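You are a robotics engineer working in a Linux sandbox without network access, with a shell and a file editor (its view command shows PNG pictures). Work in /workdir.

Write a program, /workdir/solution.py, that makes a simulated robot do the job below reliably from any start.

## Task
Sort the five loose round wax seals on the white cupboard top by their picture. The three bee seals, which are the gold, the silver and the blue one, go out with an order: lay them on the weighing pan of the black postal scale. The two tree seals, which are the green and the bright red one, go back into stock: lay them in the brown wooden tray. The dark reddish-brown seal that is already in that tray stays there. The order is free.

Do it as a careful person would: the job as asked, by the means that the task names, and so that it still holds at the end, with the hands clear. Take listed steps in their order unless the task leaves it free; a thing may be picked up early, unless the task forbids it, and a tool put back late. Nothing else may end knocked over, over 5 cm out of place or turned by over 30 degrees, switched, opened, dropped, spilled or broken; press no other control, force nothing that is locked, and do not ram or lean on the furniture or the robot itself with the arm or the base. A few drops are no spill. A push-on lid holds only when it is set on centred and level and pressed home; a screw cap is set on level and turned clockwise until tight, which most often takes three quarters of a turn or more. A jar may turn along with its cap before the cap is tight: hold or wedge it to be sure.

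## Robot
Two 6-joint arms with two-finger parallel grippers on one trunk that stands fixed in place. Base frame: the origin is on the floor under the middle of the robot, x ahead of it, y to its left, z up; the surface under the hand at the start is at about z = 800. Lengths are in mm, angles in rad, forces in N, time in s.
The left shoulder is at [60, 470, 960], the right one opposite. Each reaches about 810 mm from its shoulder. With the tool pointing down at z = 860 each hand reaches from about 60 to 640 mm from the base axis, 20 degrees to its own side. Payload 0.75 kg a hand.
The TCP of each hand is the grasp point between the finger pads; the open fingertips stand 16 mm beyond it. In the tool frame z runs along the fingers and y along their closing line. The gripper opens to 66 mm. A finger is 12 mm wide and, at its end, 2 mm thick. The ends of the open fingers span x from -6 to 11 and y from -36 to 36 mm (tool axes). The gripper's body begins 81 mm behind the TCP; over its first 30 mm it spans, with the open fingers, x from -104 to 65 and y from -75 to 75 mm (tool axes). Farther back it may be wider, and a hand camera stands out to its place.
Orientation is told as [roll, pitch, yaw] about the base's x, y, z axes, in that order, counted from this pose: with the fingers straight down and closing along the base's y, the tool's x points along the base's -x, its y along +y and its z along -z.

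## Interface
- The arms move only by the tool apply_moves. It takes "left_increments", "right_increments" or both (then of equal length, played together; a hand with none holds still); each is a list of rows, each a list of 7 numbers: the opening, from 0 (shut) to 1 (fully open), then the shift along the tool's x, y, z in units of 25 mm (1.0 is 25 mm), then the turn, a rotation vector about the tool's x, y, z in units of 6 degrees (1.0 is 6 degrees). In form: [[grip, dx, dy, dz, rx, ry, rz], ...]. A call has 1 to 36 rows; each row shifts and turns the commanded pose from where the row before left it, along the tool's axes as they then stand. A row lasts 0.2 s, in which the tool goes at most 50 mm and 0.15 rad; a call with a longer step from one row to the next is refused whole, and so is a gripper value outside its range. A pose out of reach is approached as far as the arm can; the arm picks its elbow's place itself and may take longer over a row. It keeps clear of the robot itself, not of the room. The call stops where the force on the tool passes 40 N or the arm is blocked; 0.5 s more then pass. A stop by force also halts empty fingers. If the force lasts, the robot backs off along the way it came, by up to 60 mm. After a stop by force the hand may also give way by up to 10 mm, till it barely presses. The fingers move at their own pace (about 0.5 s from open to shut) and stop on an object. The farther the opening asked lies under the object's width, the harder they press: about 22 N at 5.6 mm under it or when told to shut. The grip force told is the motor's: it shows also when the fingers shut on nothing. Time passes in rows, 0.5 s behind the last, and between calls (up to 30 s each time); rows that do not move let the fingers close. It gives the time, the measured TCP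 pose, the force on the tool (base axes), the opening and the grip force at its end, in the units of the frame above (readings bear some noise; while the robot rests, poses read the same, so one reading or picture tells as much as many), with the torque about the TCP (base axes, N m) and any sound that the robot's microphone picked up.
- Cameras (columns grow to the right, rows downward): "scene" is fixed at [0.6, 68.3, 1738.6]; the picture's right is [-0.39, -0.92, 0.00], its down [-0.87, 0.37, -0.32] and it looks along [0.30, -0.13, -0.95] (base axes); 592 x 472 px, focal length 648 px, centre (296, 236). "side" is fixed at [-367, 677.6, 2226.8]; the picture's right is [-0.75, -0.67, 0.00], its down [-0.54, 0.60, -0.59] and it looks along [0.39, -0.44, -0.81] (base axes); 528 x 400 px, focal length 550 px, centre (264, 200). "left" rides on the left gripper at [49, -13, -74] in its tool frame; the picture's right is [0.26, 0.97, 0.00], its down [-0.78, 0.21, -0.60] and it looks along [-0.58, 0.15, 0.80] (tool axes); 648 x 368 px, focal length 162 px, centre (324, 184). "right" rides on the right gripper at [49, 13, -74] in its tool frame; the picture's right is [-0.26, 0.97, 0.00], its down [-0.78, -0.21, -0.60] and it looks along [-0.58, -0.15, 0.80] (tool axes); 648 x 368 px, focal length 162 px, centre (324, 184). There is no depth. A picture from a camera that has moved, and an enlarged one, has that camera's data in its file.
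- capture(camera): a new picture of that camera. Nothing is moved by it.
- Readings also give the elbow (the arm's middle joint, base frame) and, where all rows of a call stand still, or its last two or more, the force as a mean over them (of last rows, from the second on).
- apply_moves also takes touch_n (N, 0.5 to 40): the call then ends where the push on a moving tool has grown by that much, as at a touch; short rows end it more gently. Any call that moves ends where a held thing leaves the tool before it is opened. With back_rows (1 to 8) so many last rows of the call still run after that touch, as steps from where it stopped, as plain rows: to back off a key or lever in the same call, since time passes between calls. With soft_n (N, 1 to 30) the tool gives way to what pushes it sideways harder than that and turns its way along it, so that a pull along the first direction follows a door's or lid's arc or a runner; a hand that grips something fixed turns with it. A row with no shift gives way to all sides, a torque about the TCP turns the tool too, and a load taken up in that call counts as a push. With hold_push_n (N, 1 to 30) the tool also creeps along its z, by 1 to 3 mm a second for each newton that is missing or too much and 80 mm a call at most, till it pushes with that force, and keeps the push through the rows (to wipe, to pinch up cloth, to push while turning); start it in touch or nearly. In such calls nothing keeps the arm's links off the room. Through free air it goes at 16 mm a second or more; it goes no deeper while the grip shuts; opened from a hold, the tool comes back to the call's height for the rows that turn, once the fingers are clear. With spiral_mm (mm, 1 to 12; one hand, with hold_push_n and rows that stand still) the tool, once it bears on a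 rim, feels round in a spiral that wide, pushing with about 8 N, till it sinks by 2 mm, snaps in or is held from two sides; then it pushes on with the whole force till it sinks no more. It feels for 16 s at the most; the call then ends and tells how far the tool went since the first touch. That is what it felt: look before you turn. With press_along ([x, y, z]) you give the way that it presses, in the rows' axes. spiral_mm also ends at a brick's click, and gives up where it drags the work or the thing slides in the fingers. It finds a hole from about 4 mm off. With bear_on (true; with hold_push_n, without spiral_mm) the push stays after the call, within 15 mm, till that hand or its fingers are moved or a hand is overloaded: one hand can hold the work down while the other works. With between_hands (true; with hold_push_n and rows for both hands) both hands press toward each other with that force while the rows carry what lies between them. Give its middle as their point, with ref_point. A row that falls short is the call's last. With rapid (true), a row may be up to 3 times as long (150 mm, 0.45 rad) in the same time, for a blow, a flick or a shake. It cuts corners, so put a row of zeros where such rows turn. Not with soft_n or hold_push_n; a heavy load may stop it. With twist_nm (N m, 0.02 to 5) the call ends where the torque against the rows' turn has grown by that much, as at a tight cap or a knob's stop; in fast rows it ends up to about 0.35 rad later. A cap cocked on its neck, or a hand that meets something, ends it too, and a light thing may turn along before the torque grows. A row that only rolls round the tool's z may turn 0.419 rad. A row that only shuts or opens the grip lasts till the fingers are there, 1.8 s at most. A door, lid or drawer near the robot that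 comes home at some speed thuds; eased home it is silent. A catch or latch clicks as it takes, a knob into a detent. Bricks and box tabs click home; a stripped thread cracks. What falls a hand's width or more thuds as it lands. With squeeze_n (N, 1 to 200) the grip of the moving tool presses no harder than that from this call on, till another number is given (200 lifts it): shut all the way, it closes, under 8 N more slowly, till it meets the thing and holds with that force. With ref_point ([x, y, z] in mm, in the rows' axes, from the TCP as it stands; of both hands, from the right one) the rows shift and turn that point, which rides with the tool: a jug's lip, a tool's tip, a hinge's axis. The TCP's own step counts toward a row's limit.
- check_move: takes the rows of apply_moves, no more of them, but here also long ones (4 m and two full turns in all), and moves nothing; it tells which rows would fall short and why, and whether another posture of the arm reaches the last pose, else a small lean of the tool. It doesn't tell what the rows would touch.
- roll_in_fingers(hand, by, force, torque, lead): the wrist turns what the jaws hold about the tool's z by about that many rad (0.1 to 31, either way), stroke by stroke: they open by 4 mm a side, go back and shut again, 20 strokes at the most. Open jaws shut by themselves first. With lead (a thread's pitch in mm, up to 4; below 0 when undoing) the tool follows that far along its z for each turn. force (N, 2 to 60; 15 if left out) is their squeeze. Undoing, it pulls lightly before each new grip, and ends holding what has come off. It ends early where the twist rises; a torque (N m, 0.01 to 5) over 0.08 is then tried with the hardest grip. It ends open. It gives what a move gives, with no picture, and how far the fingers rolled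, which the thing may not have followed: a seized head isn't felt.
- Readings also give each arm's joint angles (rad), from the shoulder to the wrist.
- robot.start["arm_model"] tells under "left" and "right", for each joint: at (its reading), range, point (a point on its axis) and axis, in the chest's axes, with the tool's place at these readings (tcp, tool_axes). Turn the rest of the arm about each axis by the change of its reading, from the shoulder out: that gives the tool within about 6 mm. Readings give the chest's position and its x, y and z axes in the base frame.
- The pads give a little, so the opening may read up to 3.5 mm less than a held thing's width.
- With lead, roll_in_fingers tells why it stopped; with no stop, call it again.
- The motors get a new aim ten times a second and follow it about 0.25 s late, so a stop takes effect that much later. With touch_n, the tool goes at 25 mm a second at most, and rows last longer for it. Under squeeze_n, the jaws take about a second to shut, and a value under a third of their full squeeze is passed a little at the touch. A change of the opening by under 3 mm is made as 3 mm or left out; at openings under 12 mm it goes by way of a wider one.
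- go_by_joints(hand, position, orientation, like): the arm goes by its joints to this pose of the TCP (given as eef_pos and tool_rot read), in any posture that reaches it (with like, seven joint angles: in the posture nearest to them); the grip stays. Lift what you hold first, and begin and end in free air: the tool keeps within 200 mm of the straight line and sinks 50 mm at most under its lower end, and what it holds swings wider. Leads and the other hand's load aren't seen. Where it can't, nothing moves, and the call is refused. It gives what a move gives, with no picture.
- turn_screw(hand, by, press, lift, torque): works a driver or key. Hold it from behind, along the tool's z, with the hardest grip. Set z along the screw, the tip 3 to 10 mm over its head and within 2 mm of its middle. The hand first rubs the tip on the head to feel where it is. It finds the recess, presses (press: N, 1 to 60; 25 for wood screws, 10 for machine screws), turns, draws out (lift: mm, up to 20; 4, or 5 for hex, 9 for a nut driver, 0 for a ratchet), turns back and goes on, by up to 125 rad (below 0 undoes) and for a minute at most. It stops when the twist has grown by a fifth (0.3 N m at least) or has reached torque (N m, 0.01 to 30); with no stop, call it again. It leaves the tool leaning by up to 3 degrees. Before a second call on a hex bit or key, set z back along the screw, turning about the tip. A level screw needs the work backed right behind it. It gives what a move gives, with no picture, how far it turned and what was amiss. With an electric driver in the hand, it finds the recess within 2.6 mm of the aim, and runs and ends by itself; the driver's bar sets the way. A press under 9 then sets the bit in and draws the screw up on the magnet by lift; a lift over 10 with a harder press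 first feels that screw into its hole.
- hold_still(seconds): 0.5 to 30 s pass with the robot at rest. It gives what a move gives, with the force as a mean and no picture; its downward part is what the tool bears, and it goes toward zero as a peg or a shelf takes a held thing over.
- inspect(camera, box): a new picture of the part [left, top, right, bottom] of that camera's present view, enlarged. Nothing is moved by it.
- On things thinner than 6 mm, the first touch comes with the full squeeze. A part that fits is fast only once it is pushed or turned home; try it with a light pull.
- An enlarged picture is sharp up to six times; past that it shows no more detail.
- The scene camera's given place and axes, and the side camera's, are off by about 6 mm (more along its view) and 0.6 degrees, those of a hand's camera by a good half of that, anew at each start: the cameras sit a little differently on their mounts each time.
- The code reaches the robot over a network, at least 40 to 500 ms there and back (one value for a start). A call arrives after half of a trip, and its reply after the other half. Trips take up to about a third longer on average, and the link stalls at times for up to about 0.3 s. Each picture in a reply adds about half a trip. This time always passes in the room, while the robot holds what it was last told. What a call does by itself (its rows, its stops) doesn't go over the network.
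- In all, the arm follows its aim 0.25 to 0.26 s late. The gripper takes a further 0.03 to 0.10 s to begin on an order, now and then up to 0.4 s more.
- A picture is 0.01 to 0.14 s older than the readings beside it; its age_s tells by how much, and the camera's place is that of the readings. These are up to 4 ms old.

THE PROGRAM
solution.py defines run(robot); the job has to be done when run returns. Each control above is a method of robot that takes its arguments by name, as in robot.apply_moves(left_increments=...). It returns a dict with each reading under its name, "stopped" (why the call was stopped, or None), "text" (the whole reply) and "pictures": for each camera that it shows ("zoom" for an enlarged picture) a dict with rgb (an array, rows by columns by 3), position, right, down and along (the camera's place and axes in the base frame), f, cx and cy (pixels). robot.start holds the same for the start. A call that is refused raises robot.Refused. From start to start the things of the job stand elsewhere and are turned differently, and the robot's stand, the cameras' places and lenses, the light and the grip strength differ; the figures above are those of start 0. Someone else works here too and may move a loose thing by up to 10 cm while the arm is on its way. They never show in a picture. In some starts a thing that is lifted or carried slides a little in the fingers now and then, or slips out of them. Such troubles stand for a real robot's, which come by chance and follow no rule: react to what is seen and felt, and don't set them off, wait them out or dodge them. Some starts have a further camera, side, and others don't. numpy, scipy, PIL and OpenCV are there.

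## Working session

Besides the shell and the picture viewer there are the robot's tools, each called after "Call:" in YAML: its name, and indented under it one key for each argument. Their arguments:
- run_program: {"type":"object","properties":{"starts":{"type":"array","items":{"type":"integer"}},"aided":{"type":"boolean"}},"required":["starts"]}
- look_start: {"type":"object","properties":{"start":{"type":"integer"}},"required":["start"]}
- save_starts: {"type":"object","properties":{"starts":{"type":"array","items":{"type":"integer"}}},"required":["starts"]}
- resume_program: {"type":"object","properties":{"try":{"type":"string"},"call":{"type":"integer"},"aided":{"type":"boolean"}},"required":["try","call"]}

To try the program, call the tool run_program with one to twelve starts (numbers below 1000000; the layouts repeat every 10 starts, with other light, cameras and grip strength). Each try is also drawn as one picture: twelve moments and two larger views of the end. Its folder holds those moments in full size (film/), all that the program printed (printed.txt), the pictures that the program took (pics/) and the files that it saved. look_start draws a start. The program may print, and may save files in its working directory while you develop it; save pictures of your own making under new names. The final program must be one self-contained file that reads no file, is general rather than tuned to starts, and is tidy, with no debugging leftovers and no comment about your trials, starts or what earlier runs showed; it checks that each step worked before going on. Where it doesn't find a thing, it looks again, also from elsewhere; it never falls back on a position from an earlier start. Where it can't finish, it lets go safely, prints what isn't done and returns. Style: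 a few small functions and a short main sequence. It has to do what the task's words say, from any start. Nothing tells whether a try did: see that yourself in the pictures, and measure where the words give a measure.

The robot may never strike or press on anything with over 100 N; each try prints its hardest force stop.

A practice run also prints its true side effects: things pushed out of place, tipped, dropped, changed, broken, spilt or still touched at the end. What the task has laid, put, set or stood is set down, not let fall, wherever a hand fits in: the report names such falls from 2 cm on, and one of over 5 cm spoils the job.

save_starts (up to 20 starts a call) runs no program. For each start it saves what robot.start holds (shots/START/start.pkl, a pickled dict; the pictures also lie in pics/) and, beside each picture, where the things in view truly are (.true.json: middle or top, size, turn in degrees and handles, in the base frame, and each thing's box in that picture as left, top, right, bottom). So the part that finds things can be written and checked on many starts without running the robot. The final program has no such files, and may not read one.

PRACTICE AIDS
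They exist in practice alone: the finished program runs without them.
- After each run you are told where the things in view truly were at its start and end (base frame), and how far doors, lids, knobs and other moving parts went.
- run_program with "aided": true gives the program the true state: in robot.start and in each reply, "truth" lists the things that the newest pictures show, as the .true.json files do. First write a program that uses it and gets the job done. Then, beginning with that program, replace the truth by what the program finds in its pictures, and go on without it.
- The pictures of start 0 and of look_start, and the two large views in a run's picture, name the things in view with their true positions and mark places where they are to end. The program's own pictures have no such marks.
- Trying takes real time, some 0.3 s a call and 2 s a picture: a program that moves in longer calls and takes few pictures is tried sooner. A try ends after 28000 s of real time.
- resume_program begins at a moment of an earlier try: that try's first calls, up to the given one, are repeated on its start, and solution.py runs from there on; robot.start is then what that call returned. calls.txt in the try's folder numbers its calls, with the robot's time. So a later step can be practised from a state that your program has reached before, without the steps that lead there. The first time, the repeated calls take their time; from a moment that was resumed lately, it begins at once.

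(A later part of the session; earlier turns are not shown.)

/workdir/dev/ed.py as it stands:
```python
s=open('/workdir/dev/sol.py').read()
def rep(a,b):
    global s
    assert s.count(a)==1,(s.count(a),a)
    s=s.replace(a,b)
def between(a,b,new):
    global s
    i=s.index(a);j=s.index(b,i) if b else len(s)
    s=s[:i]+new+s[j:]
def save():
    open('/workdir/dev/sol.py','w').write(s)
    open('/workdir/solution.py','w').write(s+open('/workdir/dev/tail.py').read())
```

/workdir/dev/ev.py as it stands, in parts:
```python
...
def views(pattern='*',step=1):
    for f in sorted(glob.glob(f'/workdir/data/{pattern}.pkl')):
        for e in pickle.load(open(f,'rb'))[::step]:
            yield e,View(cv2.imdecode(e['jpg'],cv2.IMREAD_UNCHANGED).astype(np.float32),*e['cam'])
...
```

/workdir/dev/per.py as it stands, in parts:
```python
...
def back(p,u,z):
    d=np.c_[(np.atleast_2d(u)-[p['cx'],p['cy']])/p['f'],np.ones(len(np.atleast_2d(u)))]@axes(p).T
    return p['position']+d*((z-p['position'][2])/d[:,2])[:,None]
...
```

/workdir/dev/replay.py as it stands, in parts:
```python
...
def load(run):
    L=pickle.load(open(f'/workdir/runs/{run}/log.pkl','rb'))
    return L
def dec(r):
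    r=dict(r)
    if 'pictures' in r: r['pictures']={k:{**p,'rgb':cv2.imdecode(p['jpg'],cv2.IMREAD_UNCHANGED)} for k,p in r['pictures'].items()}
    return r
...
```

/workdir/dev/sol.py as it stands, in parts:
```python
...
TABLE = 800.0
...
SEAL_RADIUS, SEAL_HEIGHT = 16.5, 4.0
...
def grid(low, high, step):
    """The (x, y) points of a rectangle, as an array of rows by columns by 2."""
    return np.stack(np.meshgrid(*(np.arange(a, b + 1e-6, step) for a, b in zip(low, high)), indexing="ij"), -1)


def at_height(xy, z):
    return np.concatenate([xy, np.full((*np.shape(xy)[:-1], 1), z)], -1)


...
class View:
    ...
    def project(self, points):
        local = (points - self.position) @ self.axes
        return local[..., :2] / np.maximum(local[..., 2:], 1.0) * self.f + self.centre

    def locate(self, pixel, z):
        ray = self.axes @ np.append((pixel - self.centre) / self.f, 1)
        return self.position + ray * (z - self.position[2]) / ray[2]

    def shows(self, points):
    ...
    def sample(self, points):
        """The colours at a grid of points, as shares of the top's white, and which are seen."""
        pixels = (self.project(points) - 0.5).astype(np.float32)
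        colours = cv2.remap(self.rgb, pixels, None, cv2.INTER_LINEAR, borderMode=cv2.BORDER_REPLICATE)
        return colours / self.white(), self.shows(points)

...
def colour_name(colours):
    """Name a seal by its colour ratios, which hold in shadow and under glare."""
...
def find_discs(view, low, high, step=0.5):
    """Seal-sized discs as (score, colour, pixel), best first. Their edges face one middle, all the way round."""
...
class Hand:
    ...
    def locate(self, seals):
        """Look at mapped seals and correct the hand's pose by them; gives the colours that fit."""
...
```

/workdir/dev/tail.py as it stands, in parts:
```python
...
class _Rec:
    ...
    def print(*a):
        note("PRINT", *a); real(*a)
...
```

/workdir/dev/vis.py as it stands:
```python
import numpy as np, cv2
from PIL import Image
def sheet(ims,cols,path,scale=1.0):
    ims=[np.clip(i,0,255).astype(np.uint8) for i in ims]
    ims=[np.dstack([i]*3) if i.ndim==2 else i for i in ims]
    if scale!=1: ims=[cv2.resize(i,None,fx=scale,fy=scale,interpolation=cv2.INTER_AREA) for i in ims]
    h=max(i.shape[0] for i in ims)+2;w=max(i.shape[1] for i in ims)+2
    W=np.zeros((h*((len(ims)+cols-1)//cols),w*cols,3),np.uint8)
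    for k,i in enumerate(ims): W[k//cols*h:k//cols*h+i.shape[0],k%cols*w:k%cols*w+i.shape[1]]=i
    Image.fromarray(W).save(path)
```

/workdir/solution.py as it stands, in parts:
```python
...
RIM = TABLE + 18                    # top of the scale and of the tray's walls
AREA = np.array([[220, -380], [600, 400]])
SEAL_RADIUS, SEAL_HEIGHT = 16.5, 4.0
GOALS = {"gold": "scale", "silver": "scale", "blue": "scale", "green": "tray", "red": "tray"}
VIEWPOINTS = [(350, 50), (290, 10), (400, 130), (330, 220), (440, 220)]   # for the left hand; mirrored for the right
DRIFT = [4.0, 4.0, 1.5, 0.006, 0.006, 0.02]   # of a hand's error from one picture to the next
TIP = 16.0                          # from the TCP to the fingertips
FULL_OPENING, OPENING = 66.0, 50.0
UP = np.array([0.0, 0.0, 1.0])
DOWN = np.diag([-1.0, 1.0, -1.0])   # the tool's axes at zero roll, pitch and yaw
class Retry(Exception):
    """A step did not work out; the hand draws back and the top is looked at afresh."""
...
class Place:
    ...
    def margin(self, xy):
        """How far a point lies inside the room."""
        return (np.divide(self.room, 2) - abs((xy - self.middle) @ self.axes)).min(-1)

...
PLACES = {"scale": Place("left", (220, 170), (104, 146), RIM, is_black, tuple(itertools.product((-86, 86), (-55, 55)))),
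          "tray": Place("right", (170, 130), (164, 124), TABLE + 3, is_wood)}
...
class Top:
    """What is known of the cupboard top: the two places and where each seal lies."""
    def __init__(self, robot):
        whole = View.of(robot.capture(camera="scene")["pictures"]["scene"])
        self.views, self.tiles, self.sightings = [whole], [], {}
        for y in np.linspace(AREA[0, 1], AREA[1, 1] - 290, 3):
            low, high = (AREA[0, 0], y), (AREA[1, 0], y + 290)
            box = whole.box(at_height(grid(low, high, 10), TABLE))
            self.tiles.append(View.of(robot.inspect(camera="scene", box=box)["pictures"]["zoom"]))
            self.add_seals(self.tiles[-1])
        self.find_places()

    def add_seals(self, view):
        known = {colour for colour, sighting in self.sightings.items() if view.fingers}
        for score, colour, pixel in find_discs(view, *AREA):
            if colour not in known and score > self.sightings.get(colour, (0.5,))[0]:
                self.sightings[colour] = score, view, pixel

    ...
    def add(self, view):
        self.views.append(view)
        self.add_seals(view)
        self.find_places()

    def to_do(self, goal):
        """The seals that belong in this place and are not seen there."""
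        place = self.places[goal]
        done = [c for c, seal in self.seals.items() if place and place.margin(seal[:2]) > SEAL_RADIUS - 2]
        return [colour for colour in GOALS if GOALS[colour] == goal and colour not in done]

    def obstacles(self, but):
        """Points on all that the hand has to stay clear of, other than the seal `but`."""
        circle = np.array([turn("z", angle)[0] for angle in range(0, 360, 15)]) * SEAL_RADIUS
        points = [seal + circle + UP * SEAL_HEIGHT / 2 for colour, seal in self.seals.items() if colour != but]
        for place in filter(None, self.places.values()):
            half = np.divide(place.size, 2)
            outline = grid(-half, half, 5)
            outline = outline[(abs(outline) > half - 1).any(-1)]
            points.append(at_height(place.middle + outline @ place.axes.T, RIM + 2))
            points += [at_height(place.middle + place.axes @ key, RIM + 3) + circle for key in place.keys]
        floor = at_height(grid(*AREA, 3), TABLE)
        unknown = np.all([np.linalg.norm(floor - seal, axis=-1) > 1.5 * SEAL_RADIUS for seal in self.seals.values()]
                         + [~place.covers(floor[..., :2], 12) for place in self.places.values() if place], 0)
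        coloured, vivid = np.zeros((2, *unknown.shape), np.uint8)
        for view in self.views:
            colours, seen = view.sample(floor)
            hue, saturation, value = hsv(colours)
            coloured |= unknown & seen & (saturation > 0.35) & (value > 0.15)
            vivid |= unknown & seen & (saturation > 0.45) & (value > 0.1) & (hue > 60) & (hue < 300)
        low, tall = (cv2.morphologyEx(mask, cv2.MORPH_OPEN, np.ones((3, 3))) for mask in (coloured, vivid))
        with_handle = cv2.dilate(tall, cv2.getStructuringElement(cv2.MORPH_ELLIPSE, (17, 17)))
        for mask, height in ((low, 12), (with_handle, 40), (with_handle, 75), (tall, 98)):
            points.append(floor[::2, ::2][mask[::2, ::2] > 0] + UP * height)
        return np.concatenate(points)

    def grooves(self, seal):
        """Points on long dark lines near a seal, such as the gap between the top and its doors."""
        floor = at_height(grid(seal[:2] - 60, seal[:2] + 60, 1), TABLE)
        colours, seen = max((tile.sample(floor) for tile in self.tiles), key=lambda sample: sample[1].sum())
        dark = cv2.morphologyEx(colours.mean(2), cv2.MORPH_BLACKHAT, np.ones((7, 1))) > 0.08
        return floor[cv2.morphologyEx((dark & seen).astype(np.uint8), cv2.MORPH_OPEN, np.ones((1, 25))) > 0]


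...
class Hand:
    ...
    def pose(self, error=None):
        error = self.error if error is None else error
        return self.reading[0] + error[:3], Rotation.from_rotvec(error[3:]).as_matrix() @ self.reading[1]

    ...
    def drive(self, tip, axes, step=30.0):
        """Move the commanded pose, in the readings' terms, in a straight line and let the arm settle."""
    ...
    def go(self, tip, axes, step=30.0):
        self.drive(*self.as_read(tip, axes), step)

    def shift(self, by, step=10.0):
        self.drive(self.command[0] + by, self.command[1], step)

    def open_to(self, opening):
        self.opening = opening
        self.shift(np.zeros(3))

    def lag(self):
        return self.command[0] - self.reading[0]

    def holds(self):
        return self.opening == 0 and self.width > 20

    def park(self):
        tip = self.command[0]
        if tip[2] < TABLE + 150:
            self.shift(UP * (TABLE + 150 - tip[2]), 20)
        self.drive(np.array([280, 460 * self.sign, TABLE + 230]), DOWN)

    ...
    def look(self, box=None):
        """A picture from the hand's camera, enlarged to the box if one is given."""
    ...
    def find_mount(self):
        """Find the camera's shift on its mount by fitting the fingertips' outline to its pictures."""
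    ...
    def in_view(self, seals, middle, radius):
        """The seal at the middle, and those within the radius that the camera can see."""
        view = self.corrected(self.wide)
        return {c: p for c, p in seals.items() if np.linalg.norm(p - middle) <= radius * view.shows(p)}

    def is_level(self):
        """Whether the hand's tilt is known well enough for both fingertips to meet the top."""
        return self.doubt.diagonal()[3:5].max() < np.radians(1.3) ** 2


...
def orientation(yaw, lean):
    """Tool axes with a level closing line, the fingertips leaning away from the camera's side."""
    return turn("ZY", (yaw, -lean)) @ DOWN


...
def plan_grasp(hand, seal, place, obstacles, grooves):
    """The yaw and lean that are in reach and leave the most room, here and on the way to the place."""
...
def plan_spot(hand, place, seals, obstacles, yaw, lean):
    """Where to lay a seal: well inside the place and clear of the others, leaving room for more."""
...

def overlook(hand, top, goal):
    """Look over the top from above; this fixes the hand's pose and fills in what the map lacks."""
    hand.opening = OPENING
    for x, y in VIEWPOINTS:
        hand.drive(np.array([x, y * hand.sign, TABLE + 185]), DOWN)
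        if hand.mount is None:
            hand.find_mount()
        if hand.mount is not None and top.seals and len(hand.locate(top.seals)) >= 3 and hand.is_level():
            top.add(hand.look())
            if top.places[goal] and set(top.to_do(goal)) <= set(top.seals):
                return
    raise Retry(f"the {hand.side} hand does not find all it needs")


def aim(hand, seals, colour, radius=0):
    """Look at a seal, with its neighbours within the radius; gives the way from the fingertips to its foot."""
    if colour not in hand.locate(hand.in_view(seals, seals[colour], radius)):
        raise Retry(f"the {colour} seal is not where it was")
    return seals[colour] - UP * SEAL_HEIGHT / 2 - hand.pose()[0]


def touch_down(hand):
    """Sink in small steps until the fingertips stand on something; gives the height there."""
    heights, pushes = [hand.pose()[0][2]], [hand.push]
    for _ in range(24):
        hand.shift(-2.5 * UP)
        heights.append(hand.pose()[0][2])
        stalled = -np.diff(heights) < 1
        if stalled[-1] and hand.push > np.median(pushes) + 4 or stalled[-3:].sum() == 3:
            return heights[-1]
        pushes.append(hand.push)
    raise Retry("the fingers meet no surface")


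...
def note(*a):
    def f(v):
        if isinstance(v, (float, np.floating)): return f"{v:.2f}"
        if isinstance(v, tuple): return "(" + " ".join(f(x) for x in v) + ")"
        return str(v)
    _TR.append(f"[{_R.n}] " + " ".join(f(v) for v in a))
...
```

```bash
cd /workdir && python dev/rep.py '.' 007_start2 | head -120; cat dev/replay.py; cat dev/fp.py
```

```text
======= 007_start2
1 drive left 3.00 cmd [ 280.  460. 1030.] read [ 280.1  460.5 1030.3] true [ 280.1  460.5 1030.3] tilt [ 0.6 -0.6] F [12.0, -1.3, 6.5] w 50.00 None
2 mount left [-8.3  3.2  6.9] 0.94
3 drive right 6.80 cmd [ 280. -460. 1030.] read [ 280.7 -461.3 1029.9] true [ 280.7 -461.3 1029.9] tilt [0.  0.7] F [11.2, 1.5, 4.4] w 50.00 None
4 mount right [-1.6  0.9  1.3] 0.85
8 place left 0.92 [356. 220.] 0.00
8 place right 0.86 [ 388. -180.] 105.00
8 seals {'blue': ([355.0, 13.8, 802.0], 0.8), 'green': ([379.1, -29.4, 802.0], 0.78), 'red': ([302.4, -55.3, 802.0], 0.78), 'brown': ([353.9, -179.5, 805.0], 0.69), 'gold':
9 drive left 12.90 cmd [350.  50. 985.] read [349.7  51.1 989.1] true [349.7  51.1 989.1] tilt [-0.2 -0.1] F [-14.4, 22.8, -9.7] w 50.00 None
10 locate left ['blue', 'gold', 'green', 'red', 'silver', 'brown'] 6 1.83 [-4.5 -1.1 -2.4] [ 1.1 -0.3 -2.3] sd [5.5 1.7 1.6 0.5 1.6 0.2]
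11 drive left 15.10 cmd [290.  10. 985.] read [289.4  10.2 986.6] true [284.8   9.1 984.2] tilt [-0.5  1.1] F [-10.9, 24.6, -8.9] w 50.00 None
12 locate left ['blue', 'green', 'silver', 'gold', 'red'] 5 1.19 [-3.7 -2.6 -1.6] [ 1.3 -0.2 -2.2] sd [3.1 1.6 1.2 0.4 0.9 0.3]
13 place left 1.16 [354. 220.] 0.00
13 place right 1.17 [ 386. -180.] 105.00
13 seals {'blue': ([355.0, 13.8, 802.0], 0.8), 'green': ([379.1, -29.4, 802.0], 0.78), 'red': ([302.4, -55.3, 802.0], 0.78), 'brown': ([353.9, -179.5, 805.0], 0.69), 'gold':
13 ===== gold
13 grasp (11.50 13.00 139.54 0 -75.17 0)
13 spot (16.45 24.46 [332.5 177.5 818. ])
14 drive left 20.00 cmd [324.4  98.1 916.6] read [323.8  98.5 904. ] true [320.1  95.9 902.4] tilt [ 1.7 -0.1] F [12.3, -18.2, -0.4] w 50.00 None
15 drive left 21.60 cmd [324.4  98.1 848.6] read [326.8  95.8 856.2] true [323.2  93.2 854.6] tilt [-0.5  0.6] F [1.4, -2.8, 5.6] w 50.00 None
16 locate left ['gold', 'blue'] 2 1.75 [-5.4  0.9 -2.7] [ 1.2 -0.5 -3.5] sd [1.  0.9 1.3 0.5 0.8 0.6]
17 drive left 23.30 cmd [323.5  97.  815.1] read [327.2  95.2 821.4] true [321.8  96.2 818.7] tilt [-0.6  0.3] F [2.3, -3.7, 6.7] w 50.00 None
18 locate left ['gold'] 1 0.36 [-7.6  0.8 -2.9] [ 1.2 -0.7 -3.4] sd [0.8 0.9 1.7 0.6 0.8 1.3]
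19 drive left 25.00 cmd [324.6  96.4 800.3] read [327.8  94.1 807.1] true [320.2  95.  804.2] tilt [-0.6  0.5] F [2.9, -3.3, 6.7] w 50.00 None
20 drive left 26.20 cmd [324.6  96.4 797.8] read [327.6  93.8 804.4] true [320.   94.7 801.5] tilt [-0.6  0.5] F [1.6, -2.7, 5.6] w 50.00 None
21 drive left 27.50 cmd [324.6  96.4 795.3] read [327.4  94.  802.8] true [319.8  94.8 799.9] tilt [-0.5  0.5] F [0.1, 1.5, 10.4] w 49.90 None
22 drive left 28.70 cmd [324.6  96.4 792.8] read [327.5  94.  802.7] true [319.9  94.8 799.8] tilt [-0.5  0.5] F [0.4, 2.8, 15.5] w 50.00 None
23 locate left ['gold'] 1 0.14 [-8.9  0.5 -3. ] [ 1.2 -0.7 -3.4] sd [0.9 1.1 2.1 0.7 0.9 1.7]
23 at touch -0.19 [ 0.6  2.  -0.5]
24 drive left 30.40 cmd [324.6  96.4 792.8] read [322.3  90.7 802.3] true [313.4  91.2 799.3] tilt [-0.7  0.1] F [-6.4, 3.7, 14.6] w 31.00 None
24 gripped 31.00
25 drive left 32.60 cmd [322.3  90.7 851. ] read [320.3  96.1 834.5] true [311.4  96.6 831.5] tilt [ 1.2 -0.5] F [-0.6, 0.3, -10.4] w 31.00 None
26 drive left 34.60 cmd [341.4 177.  851. ] read [339.1 177.5 841.9] true [330.2 178.  838.9] tilt [ 1.3 -0.5] F [11.1, -13.3, -4.7] w 31.00 None
27 drive left 36.30 cmd [341.4 177.  824. ] read [342.6 174.4 831.2] true [333.8 174.9 828.2] tilt [-0.6  0.3] F [0.6, -2.0, 6.4] w 31.00 None
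28 drive left 37.50 cmd [340.1 179.6 816.8] read [341.9 177.1 824.1] true [333.1 177.6 821.1] tilt [-0.6  0.3] F [1.4, -2.5, 6.2] w 31.00 None
29 drive left 38.80 cmd [340.1 179.6 814.3] read [341.8 177.  821. ] true [333.  177.5 818. ] tilt [-0.5  0.3] F [1.1, -1.4, 5.7] w 31.00 None
30 drive left 40.00 cmd [340.1 179.6 811.8] read [342.2 176.8 819.8] true [333.4 177.3 816.8] tilt [-0.6  0.3] F [-0.1, 0.3, 12.0] w 31.00 None
31 drive left 41.20 cmd [340.1 179.6 809.3] read [342.3 176.8 819.8] true [333.4 177.3 816.8] tilt [-0.6  0.3] F [1.1, 0.2, 15.5] w 31.00 None
31 set down -1.19
32 drive left 42.50 cmd [340.1 179.6 813.3] read [342.2 176.8 819.8] true [333.3 177.3 816.8] tilt [-0.6  0.3] F [-1.7, 1.3, 7.8] w 31.00 None
33 drive left 43.90 cmd [340.1 179.6 813.3] read [344.1 177.5 820. ] true [335.2 178.  817. ] tilt [-0.8  0.5] F [4.3, -3.4, 7.8] w 42.50 None
34 drive left 46.40 cmd [340.1 179.6 950. ] read [339.5 180.8 937.4] true [330.7 181.3 934.4] tilt [ 1.3 -1. ] F [-0.5, -0.1, -10.0] w 43.00 None
35 drive left 49.60 cmd [ 280.  460. 1030.] read [ 282.   460.4 1027.3] true [ 273.2  460.9 1024.3] tilt [-0.1  0.4] F [13.0, -0.3, 4.1] w 43.00 None
39 place left 0.91 [356. 220.] 0.00
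39 place right 0.86 [ 388. -180.] 105.00
39 seals {'blue': ([355.0, 13.8, 802.0], 0.8), 'red': ([302.4, -55.3, 802.0], 0.78), 'green': ([379.1, -29.4, 802.0], 0.78), 'brown': ([353.9, -179.5, 805.0], 0.69), 'gold':
40 drive left 55.20 cmd [350.  50. 985.] read [349.8  51.9 987.1] true [341.   52.3 984.1] tilt [-0.8  1.1] F [-14.3, 22.0, -9.2] w 49.90 None
41 locate left ['blue', 'gold', 'red', 'green', 'brown'] 5 2.62 [-7.  -1.9 -1.3] [ 1.3 -1.  -2.3] sd [1.8 1.1 0.8 0.3 0.6 0.2]
42 place left 1.36 [354. 220.] 0.00
42 place right 1.27 [ 384. -182.] 105.00
42 seals {'blue': ([355.0, 13.8, 802.0], 0.8), 'red': ([302.4, -55.3, 802.0], 0.78), 'green': ([379.1, -29.4, 802.0], 0.78), 'brown': ([353.9, -179.5, 805.0], 0.69), 'gold':
42 ===== silver
42 grasp (11.00 11.00 124.87 False -24.45 0)
42 spot (16.39 20.83 [332.5 254.5 818. ])
43 drive left 58.70 cmd [269.5  48.6 916.3] read [269.5  49.5 904. ] true [262.5  47.6 902.7] tilt [1.3 1.4] F [11.1, -19.4, 0.1] w 49.90 None
44 drive left 60.30 cmd [269.5  48.6 848.3] read [270.8  45.6 854.6] true [263.8  43.7 853.3] tilt [-0.5 -0.2] F [1.6, -3.8, 5.5] w 49.90 None
45 locate left ['blue', 'silver'] 2 0.77 [-9.8 -0.5 -1.5] [ 1.3 -1.2 -2.9] sd [0.9 0.8 1.1 0.4 0.5 0.5]
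46 drive left 62.00 cmd [270.4  49.8 815.5] read [270.   47.2 821.8] true [260.3  46.6 820.3] tilt [-0.8 -0.2] F [0.5, -3.2, 6.2] w 49.90 None
47 locate left ['silver'] 1 0.08 [-10.8  -0.8  -1.7] [ 1.3 -1.3 -2.9] sd [1.  0.7 1.6 0.6 0.6 1.2]
48 drive left 63.80 cmd [273.1  49.4 798.4] read [274.5  47.5 804.9] true [263.7  46.7 803.3] tilt [-0.8 -0.2] F [0.5, -0.8, 4.9] w 49.90 None
49 drive left 65.00 cmd [273.1  49.4 795.9] read [274.4  47.6 802.8] true [263.6  46.9 801.2] tilt [-0.7 -0. ] F [-0.5, 1.6, 9.0] w 49.60 None
50 drive left 66.30 cmd [273.1  49.4 793.4] read [274.5  47.4 802.7] true [263.7  46.6 801.1] tilt [-0.8 -0.2] F [-0.2, 0.8, 12.5] w 49.40 None
51 locate left [] 0 0.00 [-10.8  -0.8  -1.7] [ 1.3 -1.3 -2.9] sd [2.7 2.6 2.  0.6 0.7 1.7]
51 PRINT Once more: the silver seal is not where it was.
52 drive left 69.10 cmd [273.1  49.4 950. ] read [273.3  50.8 933.7] true [262.5  50.1 932.1] tilt [1.5 1.4] F [-0.3, 0.9, -8.9] w 49.90 None
53 drive left 73.00 cmd [ 280.  460. 1030.] read [ 280.1  459.  1026.2] true [ 269.3  458.2 1024.6] tilt [-0.3  0.7] F [6.3, -1.7, -4.7] w 49.90 None
57 place left 0.91 [356. 220.] 0.00
57 place right 0.86 [ 388. -180.] 105.00
57 seals {'blue': ([355.0, 13.7, 802.0], 0.8), 'red': ([302.4, -55.3, 802.0], 0.78), 'green': ([379.1, -29.4, 802.0], 0.78), 'brown': ([353.9, -179.5, 805.0], 0.7), 'gold': 
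58 drive left 78.60 cmd [350.  50. 985.] read [350.6  50.4 988.9] true [339.8  49.6 987.2] tilt [-1.1  1.3] F [-14.4, 22.1, -9.4] w 49.90 None
59 locate left ['blue', 'red', 'gold', 'green', 'silver', 'brown'] 6 1.86 [-8.2 -2.9 -0.6] [ 1.7 -1.3 -2.2] sd [1.9 1.1 0.7 0.3 0.6 0.1]
60 place left 1.33 [354. 220.] 0.00
60 place right 1.27 [ 384. -182.] 105.00
60 seals {'blue': ([355.0, 13.7, 802.0], 0.8), 'red': ([302.4, -55.3, 802.0], 0.78), 'green': ([379.1, -29.4, 802.0], 0.78), 'brown': ([353.9, -179.5, 805.0], 0.7), 'gold': 
60 ===== blue
60 grasp (12.00 13.00 51.70 0 -57.13 0)
60 spot (16.39 18.59 [332.5 261.5 818. ])
61 drive left 82.70 cmd [363.2  16.6 915.6] read [364.   16.9 918.9] true [355.8  14.  918.3] tilt [0.1 0.3] F [-16.7, 24.4, -5.6] w 49.90 None
62 drive left 84.30 cmd [363.2  16.6 847.6] read [364.9  14.7 855.2] true [356.7  11.8 854.6] tilt [-0.7  0.2] F [3.6, -3.6, 6.8] w 49.90 None
63 locate left ['green', 'blue'] 2 2.33 [-8.6  0.7 -2. ] [ 1.7 -1.1 -2.6] sd [0.9 0.8 1.2 0.4 0.6 0.8]
64 drive left 86.00 cmd [361.7  14.8 814.6] read [366.2  12.  821.3] true [357.6  12.7 819.3] tilt [-0.6  0.1] F [1.5, -1.2, 5.7] w 49.90 None
65 locate left ['blue'] 1 0.07 [-9.5  0.8 -2.1] [ 1.7 -1.2 -2.6] sd [0.9 0.8 1.7 0.5 0.7 1.4]
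66 drive left 87.90 cmd [359.4  15.8 798.5] read [363.2  13.6 805.6] true [353.7  14.3 803.6] tilt [-0.6  0.1] F [3.1, -3.1, 6.1] w 49.90 None
67 drive left 89.10 cmd [359.4  15.8 796. ] read [363.   13.5 803.3] true [353.5  14.3 801.3] tilt [-0.6  0.1] F [1.9, -2.0, 5.9] w 49.90 None
68 drive left 90.30 cmd [359.4  15.8 793.5] read [363.   13.5 803.1] true [353.5  14.3 801.1] tilt [-0.6  0.1] F [2.6, -1.7, 10.9] w 49.80 None
69 locate left ['blue'] 1 0.01 [-9.8  0.8 -2.1] [ 1.7 -1.2 -2.6] sd [1.  1.  2.  0.6 0.8 1.8]
69 at touch 1.06 [-1.1  0.4  0.8]
70 drive left 92.00 cmd [359.4  15.8 793.5] read [359.4  11.2 803.1] true [349.7  12.  801. ] tilt [-0.6 -0.2] F [5.1, -8.4, 12.2] w 30.50 None
70 gripped 30.50
71 drive left 94.20 cmd [359.4  11.2 850.1] read [357.6  16.7 827. ] true [347.8  17.5 824.9] tilt [1.9 0.1] F [0.4, 0.5, -9.3] w 30.50 None
72 drive left 97.90 cmd [342.3 260.7 850.1] read [341.  259.1 845.5] true [331.2 259.8 843.4] tilt [ 1.  -0.4] F [12.2, -10.4, -4.3] w 30.50 None
73 drive left 99.50 cmd [342.3 260.7 823.1] read [344.7 257.3 829.3] true [334.9 258.  827.2] tilt [-0.9  0.2] F [1.6, -2.7, 7.6] w 30.50 None
74 drive left 100.70 cmd [339.9 264.2 816.9] read [342.  260.3 823.3] true [332.2 261.  821.2] tilt [-0.9  0.2] F [1.9, -2.3, 6.9] w 30.50 None
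75 drive left 102.00 cmd [339.9 264.2 814.4] read [342.5 260.2 821.2] true [332.7 260.9 819.1] tilt [-0.9  0.2] F [1.7, -2.3, 7.2] w 30.50 None
76 drive left 103.20 cmd [339.9 264.2 811.9] read [342.9 260.3 819.2] true [333.1 261.  817.1] tilt [-0.9  0.2] F [2.2, -1.3, 9.5] w 30.50 None
77 drive left 104.40 cmd [339.9 264.2 809.4] read [343.  260.3 819.1] true [333.2 261.  817. ] tilt [-0.9  0.2] F [0.4, -0.2, 16.8] w 30.50 None
77 set down -0.98
78 drive left 105.70 cmd [339.9 264.2 813.4] read [343.  260.4 819.2] true [333.2 261.1 817.1] tilt [-0.9  0.2] F [2.5, -1.1, 9.3] w 30.50 None
79 drive left 107.10 cmd [339.9 264.2 813.4] read [343.4 260.7 819.2] true [333.6 261.4 817.1] tilt [-0.9  0.2] F [2.3, 0.5, 7.4] w 42.10 None
80 drive left 109.50 cmd [339.9 264.2 950. ] read [338.8 263.  940.7] true [329.  263.8 938.6] tilt [ 1.5 -0.6] F [2.4, -0.7, -9.2] w 42.50 None
81 drive left 112.20 cmd [ 280.  460. 1030.] read [ 282.1  458.  1026.9] true [ 272.3  458.7 1024.8] tilt [-0.7  0.9] F [9.8, -2.0, 0.6] w 42.50 None
85 place left 0.91 [356. 220.] 0.00
85 place right 0.86 [ 388. -180.] 105.00
85 seals {'green': ([379.1, -29.4, 802.0], 0.78), 'red': ([302.4, -55.2, 802.0], 0.78), 'brown': ([353.9, -179.5, 805.0], 0.69), 'gold': ([335.8, 178.2, 820.0], 0.78), 'silv
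86 drive right 117.80 cmd [350. -50. 985.] read [348.8 -51.4 987.9] true [348.8 -51.4 987.9] tilt [-0.3  0.2] F [-13.0, -20.6, -8.4] w 50.00 None
87 locate right ['red', 'silver', 'green', 'gold', 'brown'] 5 4.53 [-23.5  -2.5   7.2] [ 3.8  4.7 -2.8] sd [4.5 1.5 0.9 0.3 1.3 0.2]
88 drive right 120.30 cmd [290. -10. 985.] read [292.6 -12.2 987.8] true [269.1 -14.7 995. ] tilt [4.3 3.8] F [-9.8, -21.1, -8.0] w 50.00 None
89 locate right ['green', 'red', 'silver'] 3 3.82 [-18.   -6.1   6. ] [ 3.8  6.8 -2.6] sd [3.2 1.7 1.3 0.5 0.9 0.3]
90 place left 1.13 [354. 220.] 0.00
90 place right 1.16 [ 384. -180.] 105.00
90 seals {'green': ([379.1, -29.4, 802.0], 0.78), 'red': ([302.4, -55.2, 802.0], 0.78), 'brown': ([353.9, -179.5, 805.0], 0.69), 'gold': ([335.8, 178.2, 820.0], 0.78), 'silv
90 ===== green
90 grasp (11.75 13.00 40.80 0 44.09 0)
90 spot (16.30 16.49 [ 394.3 -150.8  803. ])
91 drive right 124.40 cmd [397.1 -23.3 909. ] read [395.3 -23.5 913.1] true [377.3 -29.6 919. ] tilt [ 0.  -0.3] F [-2.9, -4.7, 1.3] w 50.00 None
92 drive right 126.00 cmd [397.1 -23.3 841. ] read [398.  -19.5 850.2] true [380.1 -25.6 856.1] tilt [-0.7 -0.1] F [3.0, 5.0, 5.9] w 50.00 None
93 locate right ['green'] 1 0.51 [-18.1  -9.    5.7] [ 3.9  6.7 -2.6] sd [1.1 0.9 1.7 0.6 0.8 1.2]
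94 drive right 127.70 cmd [395.6 -22.6 804.7] read [398.3 -19.6 813.9] true [380.2 -28.7 819.5] tilt [-0.6 -0. ] F [3.4, 4.5, 5.0] w 50.00 None
95 locate right [] 0 0.00 [-18.1  -9.    5.7] [ 3.9  6.7 -2.6] sd [2.7 2.7 2.  0.6 0.8 1.6]
95 PRINT Once more: the green seal is not where it was.
"replay logs through the run's own solution.py and collect labelled views"
import sys,pickle,importlib.util,numpy as np,cv2,os,copy
sys.path.insert(0,'/workdir/dev')
def load(run):
    L=pickle.load(open(f'/workdir/runs/{run}/log.pkl','rb'))
    return L
def dec(r):
    r=dict(r)
    if 'pictures' in r: r['pictures']={k:{**p,'rgb':cv2.imdecode(p['jpg'],cv2.IMREAD_UNCHANGED)} for k,p in r['pictures'].items()}
    return r
class Fake:
    class Refused(Exception): pass
    def __init__(s,L): s.L,s.n,s.start=L,0,dec(L[0][2])
    def __getattr__(s,name):
        def call(**k):
            s.n+=1; assert s.L[s.n][0]==name,(s.n,name,s.L[s.n][0]); return dec(s.L[s.n][2])
        return call
def module(run):
    src=open(f'/workdir/runs/{run}/solution.py').read().split('# ================= debug harness')[0]
    import types; m=types.ModuleType('m'); sys.modules['m']=m; exec(src,m.__dict__); m.note=lambda *a:None; m.print=lambda *a:None
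    return m
def collect(run):
    m=module(run);L=load(run);R=Fake(L);out=[]
    look=m.Hand.look;loc=m.Hand.locate;init=m.Top.__init__;S={}
    def look2(h,box=None):
        S['v']=look(h,box);return S['v']
    def loc2(h,seals):
        c=loc(h,seals);v=h.corrected(S['v'])
        out.append(dict(run=run,call=R.n,kind='hand',z=h.pose()[0][2],seals=dict(S['top'].seals),asked=list(seals),found=c,cam=(v.position,v.axes,v.f,v.centre,v.fingers),jpg=list(L[R.n][2]['pictures'].values())[0]['jpg']));return c
    def init2(t,robot):
        init(t,robot);S['top']=t
        for i,v in enumerate(t.tiles):
            n=R.n-len(t.tiles)+1+i
            out.append(dict(run=run,call=n,kind='tile',z=2000,seals=dict(t.seals),cam=(v.position,v.axes,v.f,v.centre,None),jpg=L[n][2]['pictures']['zoom']['jpg']))
    m.Hand.look=look2;m.Hand.locate=loc2;m.Top.__init__=init2
    m.run(R)
    os.makedirs('/workdir/data',exist_ok=True);pickle.dump(out,open(f'/workdir/data/{run}.pkl','wb'))
    return len(out)
if __name__=='__main__':
    for run in sys.argv[1:]: print(run,collect(run))
from ev import *
import time
F=[];T=[];wrong=[];t0=time.time();n=0
for e,v in views(sys.argv[1] if len(sys.argv)>1 else '*'):
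    kind='tile' if e['kind']=='tile' else 'high' if e['z']>890 else 'close'
    lo,hi=AREA if kind!='close' else (v.position[:2]-130,v.position[:2]+130)
    n+=1
    for sc,c,px in find_discs(v,lo,hi):
        d={k:np.linalg.norm(v.locate(px,p[2])-p) for k,p in e['seals'].items()};k=min(d,key=d.get)
        patch=v.sample(v.locate(px,802)+at_height(grid((-30,-30),(30,30),.6),0))[0]*220
        if d[k]<8:
            T.append((sc,kind,k,patch,e['run'],e['call']))
            if c!=k: wrong.append((sc,kind,k+'>'+c,patch,e['run'],e['call']))
        else: F.append((sc,kind,c,patch,e['run'],e['call']))
print((time.time()-t0)/n,len(T),len(F),len(wrong))
def lab(o):
    im=np.clip(o[3],0,255).astype(np.uint8).copy();cv2.putText(im,f'{o[0]:.2f} {o[1][0:2]} {o[2]}',(1,10),0,.36,(255,0,255),1);cv2.putText(im,f'{o[4][9:]} {o[5]}',(1,97),0,.36,(255,0,255),1);return im
def uniq(X,n):
    out=[];seen={}
    for o in X:
        key=(o[1],o[2],o[4]);seen[key]=seen.get(key,0)+1
        if seen[key]<=1: out.append(o)
    return out[:n]
pad=lambda X,n:[lab(o) for o in X]+[np.zeros((101,101,3))]*(n-len(X))
sheet(pad(uniq(sorted(F,key=lambda o:-o[0]),30),30)+pad(uniq(sorted(T,key=lambda o:o[0]),30),30)+pad(uniq(wrong,15),15),15,'/tmp/a.png')
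```

```bash
cd /workdir && cp dev/sol.py dev/sol_v1.py && cat > /tmp/e.py <<'EOF'
import sys; sys.path.insert(0,'dev')
from ed import *
between('def find_discs','def hsv','''def find_discs(view, low, high, step=0.5):
    """Seal-sized discs as (score, colour, pixel), best first. Their edges face one middle, all the way round."""
    points = at_height(grid(low, high, step), TABLE + SEAL_HEIGHT / 2)
    colours, seen = view.sample(points)
    image = np.log(colours + 0.05)
    image = cv2.GaussianBlur(image, (0, 0), 0.7 / step) - cv2.GaussianBlur(image, (0, 0), 2 / step)
    slope = (cv2.Sobel(image, -1, 0, 1) + 1j * cv2.Sobel(image, -1, 1, 0)) / (8 * step)
    edges = (slope ** 2).mean(2) / ((abs(slope) ** 2).mean(2) + 0.005 ** 2) * seen
    offsets = grid((-19, -19), (19, 19), step) @ [1, 1j]
    ring, n = (abs(offsets) >= 13) & (abs(offsets) <= 19), len(offsets) // 2
    sectors = (np.angle(offsets[ring]) * 8 / np.pi % 16).astype(int)
    facing = (abs(offsets) >= 11) * (abs(offsets) <= 18) * np.exp(2j * np.angle(offsets))
    fit = cv2.filter2D(edges.real, -1, facing.real) + cv2.filter2D(edges.imag, -1, facing.imag)
    fit = cv2.GaussianBlur(fit, (0, 0), 1 / step) / abs(facing).sum()
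    peaks = (fit == maximum_filter(fit, n)) & (fit > 0.25)
    discs = []
    for i, j in np.argwhere(peaks[n:-n, n:-n]) + n:
        around = np.s_[i - n:i + n + 1, j - n:j + n + 1]
        if seen[around][ring].mean() > 0.9:
            shares = np.bincount(sectors, (edges[around] * np.exp(-2j * np.angle(offsets))).real[ring]) / np.bincount(sectors)
            discs.append((np.sort(shares)[:8].mean(), colour_name(colours[around][abs(offsets) < 14]), view.project(points[i, j])))
    return sorted((disc for disc in discs if disc[0] > 0.2), key=lambda disc: -disc[0])


''')
save()
EOF
python /tmp/e.py; cat dev/mk.py; cat > dev/acc.py <<'EOF'
"centre accuracy and score of find_discs on tiles, against the maps"
from ev import *
import time
res={}
for e,v in views('*',1):
    kind='tile' if e['kind']=='tile' else 'high' if e['z']>890 else 'close'
    if kind=='tile' and e['call']%2: continue
    for col,p in e['seals'].items():
        if kind=='close' and col not in e['asked']: continue
        if not v.shows(p): continue
        q=v.locate(v.project(p),802)
        if not v.shows(q+at_height(grid((-19,-19),(19,19),4),0)).all(): continue
        D=[(np.linalg.norm(v.locate(px,p[2])-p),sc,c) for sc,c,px in find_discs(v,q[:2]-32,q[:2]+32)]
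        D=[d for d in D if d[0]<8]
        res.setdefault((kind,col),[]).append(D[0][:2] if D else (np.nan,0))
for k in sorted(res):
    a=np.array(res[k]);print(k,len(a),'missed',np.isnan(a[:,0]).sum(),'dist',np.nanpercentile(a[:,0],[50,90,100]).round(2),'score',np.percentile(a[a[:,1]>0,1],[0,5,50]).round(2))
EOF
cd dev && time python acc.py
```

```text
from ev import *
P=[]
for e,v in views(sys.argv[1] if len(sys.argv)>1 else '*'):
    kind='tile' if e['kind']=='tile' else 'high' if e['z']>890 else 'close'
    lo,hi=AREA if kind!='close' else (v.position[:2]-130,v.position[:2]+130)
    for sc,c,px in find_discs(v,lo,hi):
        d={k:np.linalg.norm(v.locate(px,p[2])-p) for k,p in e['seals'].items()};k=min(d,key=d.get)
        col,seen=v.sample(v.locate(px,802)+at_height(grid((-27,-27),(27,27),.5),0))
        P.append((k if d[k]<8 else None,kind,c,col.astype(np.float16),seen,e['run'],e['call']))
pickle.dump(P,open('/tmp/P.pkl','wb'))
('close', 'blue') 16 missed 0 dist [0.66 1.34 1.47] score [0.68 0.7  0.81]
('close', 'gold') 27 missed 2 dist [0.58 1.49 1.61] score [0.61 0.66 0.76]
('close', 'green') 34 missed 1 dist [0.67 1.64 2.04] score [0.61 0.65 0.78]
('close', 'red') 17 missed 0 dist [0.7  1.11 1.56] score [0.67 0.69 0.78]
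('close', 'silver') 25 missed 0 dist [1.01 2.11 2.54] score [0.37 0.46 0.6 ]
('high', 'blue') 47 missed 0 dist [0.75 1.75 6.24] score [0.65 0.69 0.79]
('high', 'brown') 56 missed 0 dist [1.5  2.82 3.66] score [0.39 0.44 0.63]
('high', 'gold') 71 missed 0 dist [0.84 1.46 2.67] score [0.54 0.58 0.72]
('high', 'green') 60 missed 0 dist [0.66 1.64 2.47] score [0.59 0.66 0.75]
('high', 'red') 58 missed 0 dist [0.57 1.42 1.94] score [0.33 0.5  0.73]
('high', 'silver') 53 missed 0 dist [0.67 1.7  2.44] score [0.44 0.54 0.69]
('tile', 'blue') 46 missed 0 dist [0.45 0.8  1.27] score [0.68 0.7  0.8 ]
('tile', 'brown') 43 missed 0 dist [1.52 2.18 2.55] score [0.64 0.64 0.75]
('tile', 'gold') 56 missed 0 dist [0.49 0.93 1.17] score [0.64 0.69 0.8 ]
('tile', 'green') 57 missed 0 dist [0.54 0.8  1.05] score [0.68 0.7  0.78]
('tile', 'red') 53 missed 0 dist [0.52 0.76 2.03] score [0.59 0.6  0.76]
('tile', 'silver') 42 missed 0 dist [0.47 0.79 1.03] score [0.62 0.63 0.7 ]
real	0m10.123s
user	0m10.024s
sys	0m0.147s
```

```bash
cd /workdir && cat > /tmp/e.py <<'EOF'
import sys; sys.path.insert(0,'dev')
from ed import *
between('    offsets = grid((-19, -19)','def hsv','''    offsets = grid((-19, -19), (19, 19), step) @ [1, 1j]
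    radius, angle, n = abs(offsets), np.angle(offsets), len(offsets) // 2
    facing = (abs(radius - 14.5) <= 3.5) * np.exp(2j * angle)
    fit = cv2.filter2D(edges.real, -1, facing.real) + cv2.filter2D(edges.imag, -1, facing.imag)
    fit = cv2.GaussianBlur(fit, (0, 0), 1 / step) / abs(facing).sum()
    peaks = (fit == maximum_filter(fit, n)) & (fit > 0.25)
    outline = abs(radius - 16) <= 3
    sectors = (angle[outline] * 8 / np.pi % 16).astype(int)
    discs = []
    for i, j in np.argwhere(peaks[n:-n, n:-n]) + n:
        around = np.s_[i - n:i + n + 1, j - n:j + n + 1]
        shares = np.bincount(sectors, (edges[around] * np.exp(-2j * angle)).real[outline]) / np.bincount(sectors)
        score = np.sort(shares)[:8].mean()
        if score > 0.3 and seen[around][outline].mean() > 0.9:
            discs.append((score, colour_name(colours[around][radius < 14]), view.project(points[i, j])))
    return sorted(discs, key=lambda disc: -disc[0])


''')
rep('''            self.add_seals(self.tiles[-1])
''','''            self.add_seals(self.tiles[-1], low, high)
''')
rep('''    def add_seals(self, view):
        known = {colour for colour, sighting in self.sightings.items() if view.fingers}
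        for score, colour, pixel in find_discs(view, *AREA):
            if colour not in known and score > self.sightings.get(colour, (0.5,))[0]:
''','''    def add_seals(self, view, low, high):
        """Keep the best sighting of each colour; a hand's camera only adds those that are missing."""
        known = set(self.sightings) if view.fingers else set()
        for score, colour, pixel in find_discs(view, low, high):
            if colour not in known and score > self.sightings.get(colour, (0.44,))[0]:
''')
rep('''        self.add_seals(view)
''','''        self.add_seals(view, *AREA)
''')
between('    def to_do(self, goal):','    def obstacles','''    def to_do(self):
        """The seals that are not seen lying in their place."""
        return [colour for colour, goal in GOALS.items() if colour not in self.seals or not self.places[goal]
                or self.places[goal].margin(self.seals[colour][:2]) < SEAL_RADIUS - 2]

''')
rep('''        return self.opening == 0 and self.width > 20
''','''        return self.opening == 0 and self.width > 2
''')
between('def overlook(','def aim(','''def overlook(hand, top, colour):
    """Look over the top from above; this fixes the hand's pose and fills in what the map lacks."""
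    hand.opening, located = OPENING, False
    for x, y in VIEWPOINTS:
        hand.drive(np.array([x, y * hand.sign, TABLE + 185]), DOWN)
        if hand.mount is None:
            hand.find_mount()
        if hand.mount is not None and top.seals and len(hand.locate(top.seals)) >= 3 and hand.is_level():
            located = True
            top.add(hand.look())
            if top.places[GOALS[colour]] and set(GOALS) <= set(top.seals):
                break
    if not (located and top.places[GOALS[colour]] and colour in top.seals):
        raise Retry(f"the {hand.side} hand does not see all it needs")


''')
between('def touch_down(','','''def touch_down(hand, target):
    """Sink in small steps, steering onto the target, until the fingertips stand on something; gives the height over it."""
    heights, pushes, free = [hand.pose()[0][2]], [hand.push], True
    for _ in range(24):
        aside = np.clip(0.7 * (target - hand.pose()[0])[:2], -2, 2) * free
        hand.shift(np.append(aside, -2.5))
        heights.append(hand.pose()[0][2])
        stalled = -np.diff(heights) < 1
        if stalled[-1] and hand.push > np.median(pushes) + 4 or stalled[-3:].sum() == 3:
            return heights[-1] - target[2]
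        pushes.append(hand.push)
        free = not stalled[-1]
    raise Retry("the fingers meet no surface")


def pick(hand, seals, colour, yaw, lean):
    """Stand the open fingertips on both sides of a seal and grip it by its edge."""
    seal, axes = seals[colour], orientation(yaw, lean)
    stand = seal - UP * SEAL_HEIGHT / 2 - min(lean / 4, 4) * orientation(yaw, 0)[:, 0]
    hand.go(at_height(stand[:2], TABLE + 150), axes)
    hand.go(at_height(stand[:2], TABLE + 110), axes, 15)
    hand.locate(hand.in_view(seals, seal, 300))
    hand.go(stand + UP * 47, axes, 12)
    aim(hand, seals, colour, 130)
    hand.go(stand + hand.lag() + UP * 20, axes, 10)
    aim(hand, seals, colour)
    hand.shift(stand + UP * 5 - hand.pose()[0], 8)
    height = touch_down(hand, stand)
    hand.locate({colour: seal})
    miss = (stand - hand.pose()[0]) @ axes
    note("at touch", height, miss)
    if abs(height) > 10 or abs(miss[0]) > 3.5 or abs(miss[1]) > 6:
        raise Retry("the fingertips do not stand beside it")
    hand.error[2] -= height
    hand.open_to(0)
    note("gripped", hand.width)
    if abs(hand.width + 2 - 2 * SEAL_RADIUS) > 5:
        hand.open_to(OPENING)
        raise Retry("it does not lie flat between the fingers")


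def carry(hand, spot, axes):
    """Bring the held seal low over the top to a spot and stand it there; gives the height over the spot."""
    tip, now = hand.pose()
    hand.go(at_height(tip[:2], RIM + 30), now, 10)
    hand.go(at_height(spot[:2], RIM + 30), axes, 20)
    hand.go(spot + UP * 5, axes, 8)
    if not hand.holds():
        raise Retry("it has slipped out of the fingers")
    hand.shift(spot + UP * 5 - hand.pose()[0], 8)
    height = touch_down(hand, spot)
    note("set down", height, spot - hand.pose()[0])
    return height


def let_go(hand):
    """Take the push off the seal that has been set down, and open."""
    hand.shift(4 * UP)
    hand.open_to(hand.width + 12)


def sort_seal(hand, top, colour):
    """Bring one seal to its place; if it cannot be laid there, it is put back."""
    note("=====", colour)
    seal, place, obstacles = top.seals[colour], top.places[GOALS[colour]], top.obstacles(but=colour)
    yaw, lean = plan_grasp(hand, seal, place, obstacles, top.grooves(seal))
    spot, axes = plan_spot(hand, place, [p for c, p in top.seals.items() if c != colour], obstacles, yaw, lean)
    pick(hand, top.seals, colour, yaw, lean)
    try:
        if carry(hand, spot, axes) > 10:
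            raise Retry("something is in its way")
    except Retry:
        hand.open_to(0)
        if hand.holds():
            carry(hand, seal - UP * SEAL_HEIGHT / 2, orientation(yaw, lean))
            let_go(hand)
        raise
    let_go(hand)


def withdraw(hand):
    """Set down whatever is still in the hand and take the arm out of the scene camera's view."""
    if hand.holds():
        touch_down(hand, hand.pose()[0])
        let_go(hand)
    hand.park()


def attempt(robot, hand, top, colour):
    """Try to sort one seal; gives the top as it is afterwards."""
    try:
        overlook(hand, top, colour)
        if colour not in top.to_do():
            return top
        sort_seal(hand, top, colour)
    except Retry as trouble:
        print(f"The {colour} seal needs another try: {trouble}.")
    finally:
        withdraw(hand)
    return Top(robot)


def run(robot):
    hands = {goal: Hand(robot, place.side) for goal, place in PLACES.items()}
    tries, left = dict.fromkeys(GOALS, 0), list(GOALS)
    try:
        for hand in hands.values():
            hand.park()
            hand.find_mount()
        top = Top(robot)
        while (left := top.to_do()) and tries[colour := min(left, key=tries.get)] < TRIES:
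            tries[colour] += 1
            top = attempt(robot, hands[GOALS[colour]], top, colour)
    except (Retry, robot.Refused) as trouble:
        print(f"Stopped: {trouble}.")
    print(f"Not sorted: {', '.join(left)}." if left else "All five seals are sorted.")
''')
between('def aim(','def touch_down(','''def aim(hand, seals, colour, radius=0):
    """Correct the hand's pose by a seal and its neighbours within the radius."""
    if colour not in hand.locate(hand.in_view(seals, seals[colour], radius)):
        raise Retry("it is not where it was")


''')
rep('''TIP = 16.0 ''','''TRIES = 7                           # for each seal
TIP = 16.0 ''')
save()
EOF
python /tmp/e.py; python -m pyflakes solution.py 2>/dev/null | head; cd dev; python fp.py
```

```text
0.3207655701102043 1141 7 0
```

View /tmp/a.png

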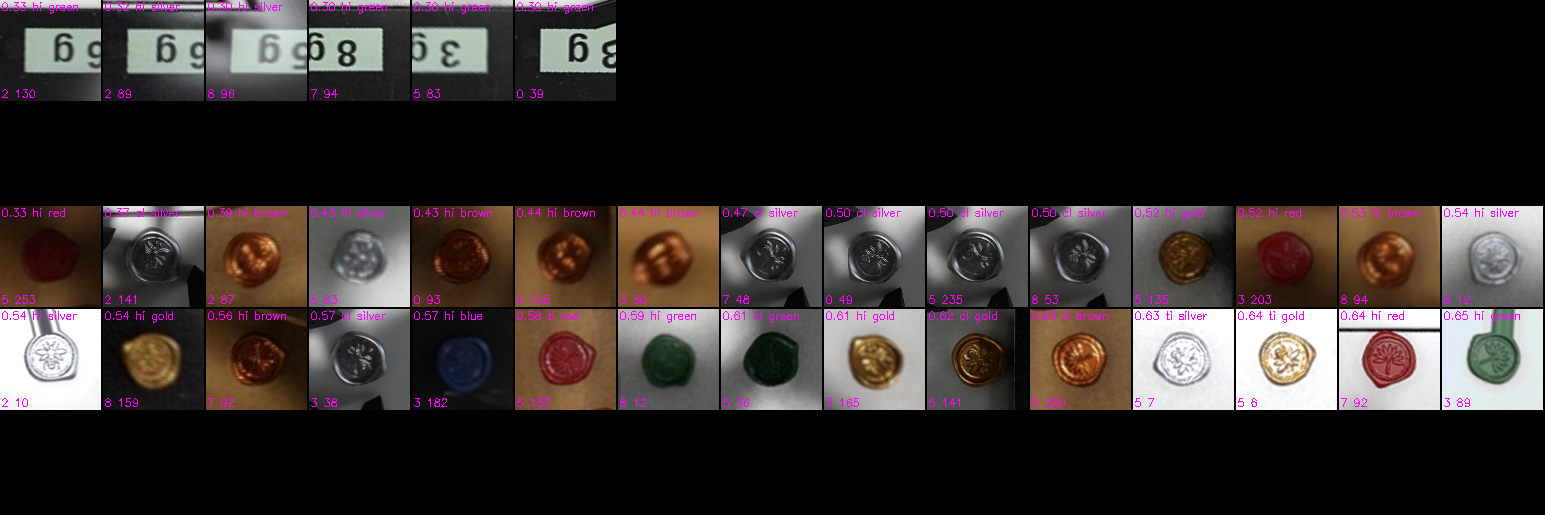

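```bash
cd /workdir && cat > dev/obst.py <<'EOF'
import sys,pickle,numpy as np,cv2
sys.path.insert(0,'/workdir/dev')
import sol; from sol import *
from replay import load,dec
from vis import sheet
sol.note=lambda *a:None
class R:
    def __init__(s,L,n): s.L,s.n=L,n-1
    def __getattr__(s,name):
        def call(**k):
            s.n+=1; assert s.L[s.n][0]==name; return dec(s.L[s.n][2])
        return call
ims=[]
for a in sys.argv[1:]:
    run,k=a.split(':');L=load(run)
    caps=[i for i,(n,kk,r) in enumerate(L) if n=='capture' and kk['camera']=='scene']
    top=Top(R(L,caps[int(k)]))
    P=top.obstacles(but=None)
    lo,hi=np.array([120,-450]),np.array([680,450])
    im=np.clip(top.views[0].sample(at_height(grid(lo,hi,1.2),800))[0]*200,0,255).astype(np.uint8).copy()
    for p in P[np.argsort(P[:,2])]:
        i,j=((p[:2]-lo)/1.2).astype(int)
        cv2.circle(im,(int(j),int(i)),1,(255,0,255) if p[2]<826 else (0,255,255) if p[2]<880 else (255,255,0),-1)
    ims.append(im[::-1,::-1])
sheet(ims,2,'/tmp/a.png')
EOF
cd dev && python obst.py 008_start5:3 008_start3:0 008_start8:2 007_start7:0; python rep.py 2>/dev/null; cd ..; python dev/rep.py 'spot|grasp|=====' 008_start5
```

```text
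======= 008_start5
15 ===== gold
15 grasp (12.00 13.00 88.08 False -55.70 0)
15 spot (16.46 18.83 [392.5 173.5 818. ])
31 ===== silver
31 grasp (11.60 13.00 26.03 0 -56.15 0)
31 spot (16.47 18.90 [394.5 173.5 818. ])
52 ===== blue
52 grasp (11.25 11.95 39.85 0 -80.14 0)
52 spot (16.42 19.19 [394.5 257.5 818. ])
84 ===== green
84 grasp (12.00 13.00 32.48 0 47.08 0)
84 spot (15.82 18.19 [ 369.5 -221.5  803. ])
106 ===== red
106 grasp (11.00 13.00 114.65 False 16.05 0)
106 spot (16.33 18.28 [ 371.5 -221.5  803. ])
136 ===== gold
136 grasp (10.69 8.69 98.35 0 -86.57 0)
136 spot (16.48 23.96 [394.5 173.5 818. ])
156 ===== silver
156 grasp (11.17 12.22 29.23 0 -55.65 3)
156 spot (16.46 18.80 [394.5 173.5 818. ])
170 ===== green
170 grasp (12.00 13.00 30.70 0 47.95 0)
170 spot (6.07 6.96 [ 448.5 -235.5  803. ])
191 ===== gold
191 grasp (9.44 7.44 95.35 0 -85.60 0)
191 spot (16.46 23.96 [394.5 173.5 818. ])
223 ===== silver
223 grasp (11.58 13.00 25.75 0 -55.64 0)
223 spot (16.10 18.18 [434.5 215.5 818. ])
254 ===== green
254 grasp (11.85 13.00 28.50 0 48.74 0)
254 spot (5.35 5.91 [ 455.5 -221.5  803. ])
277 ===== green
277 grasp (12.00 13.00 31.79 0 48.77 0)
277 spot (5.68 6.45 [ 439.5 -242.5  803. ])
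```

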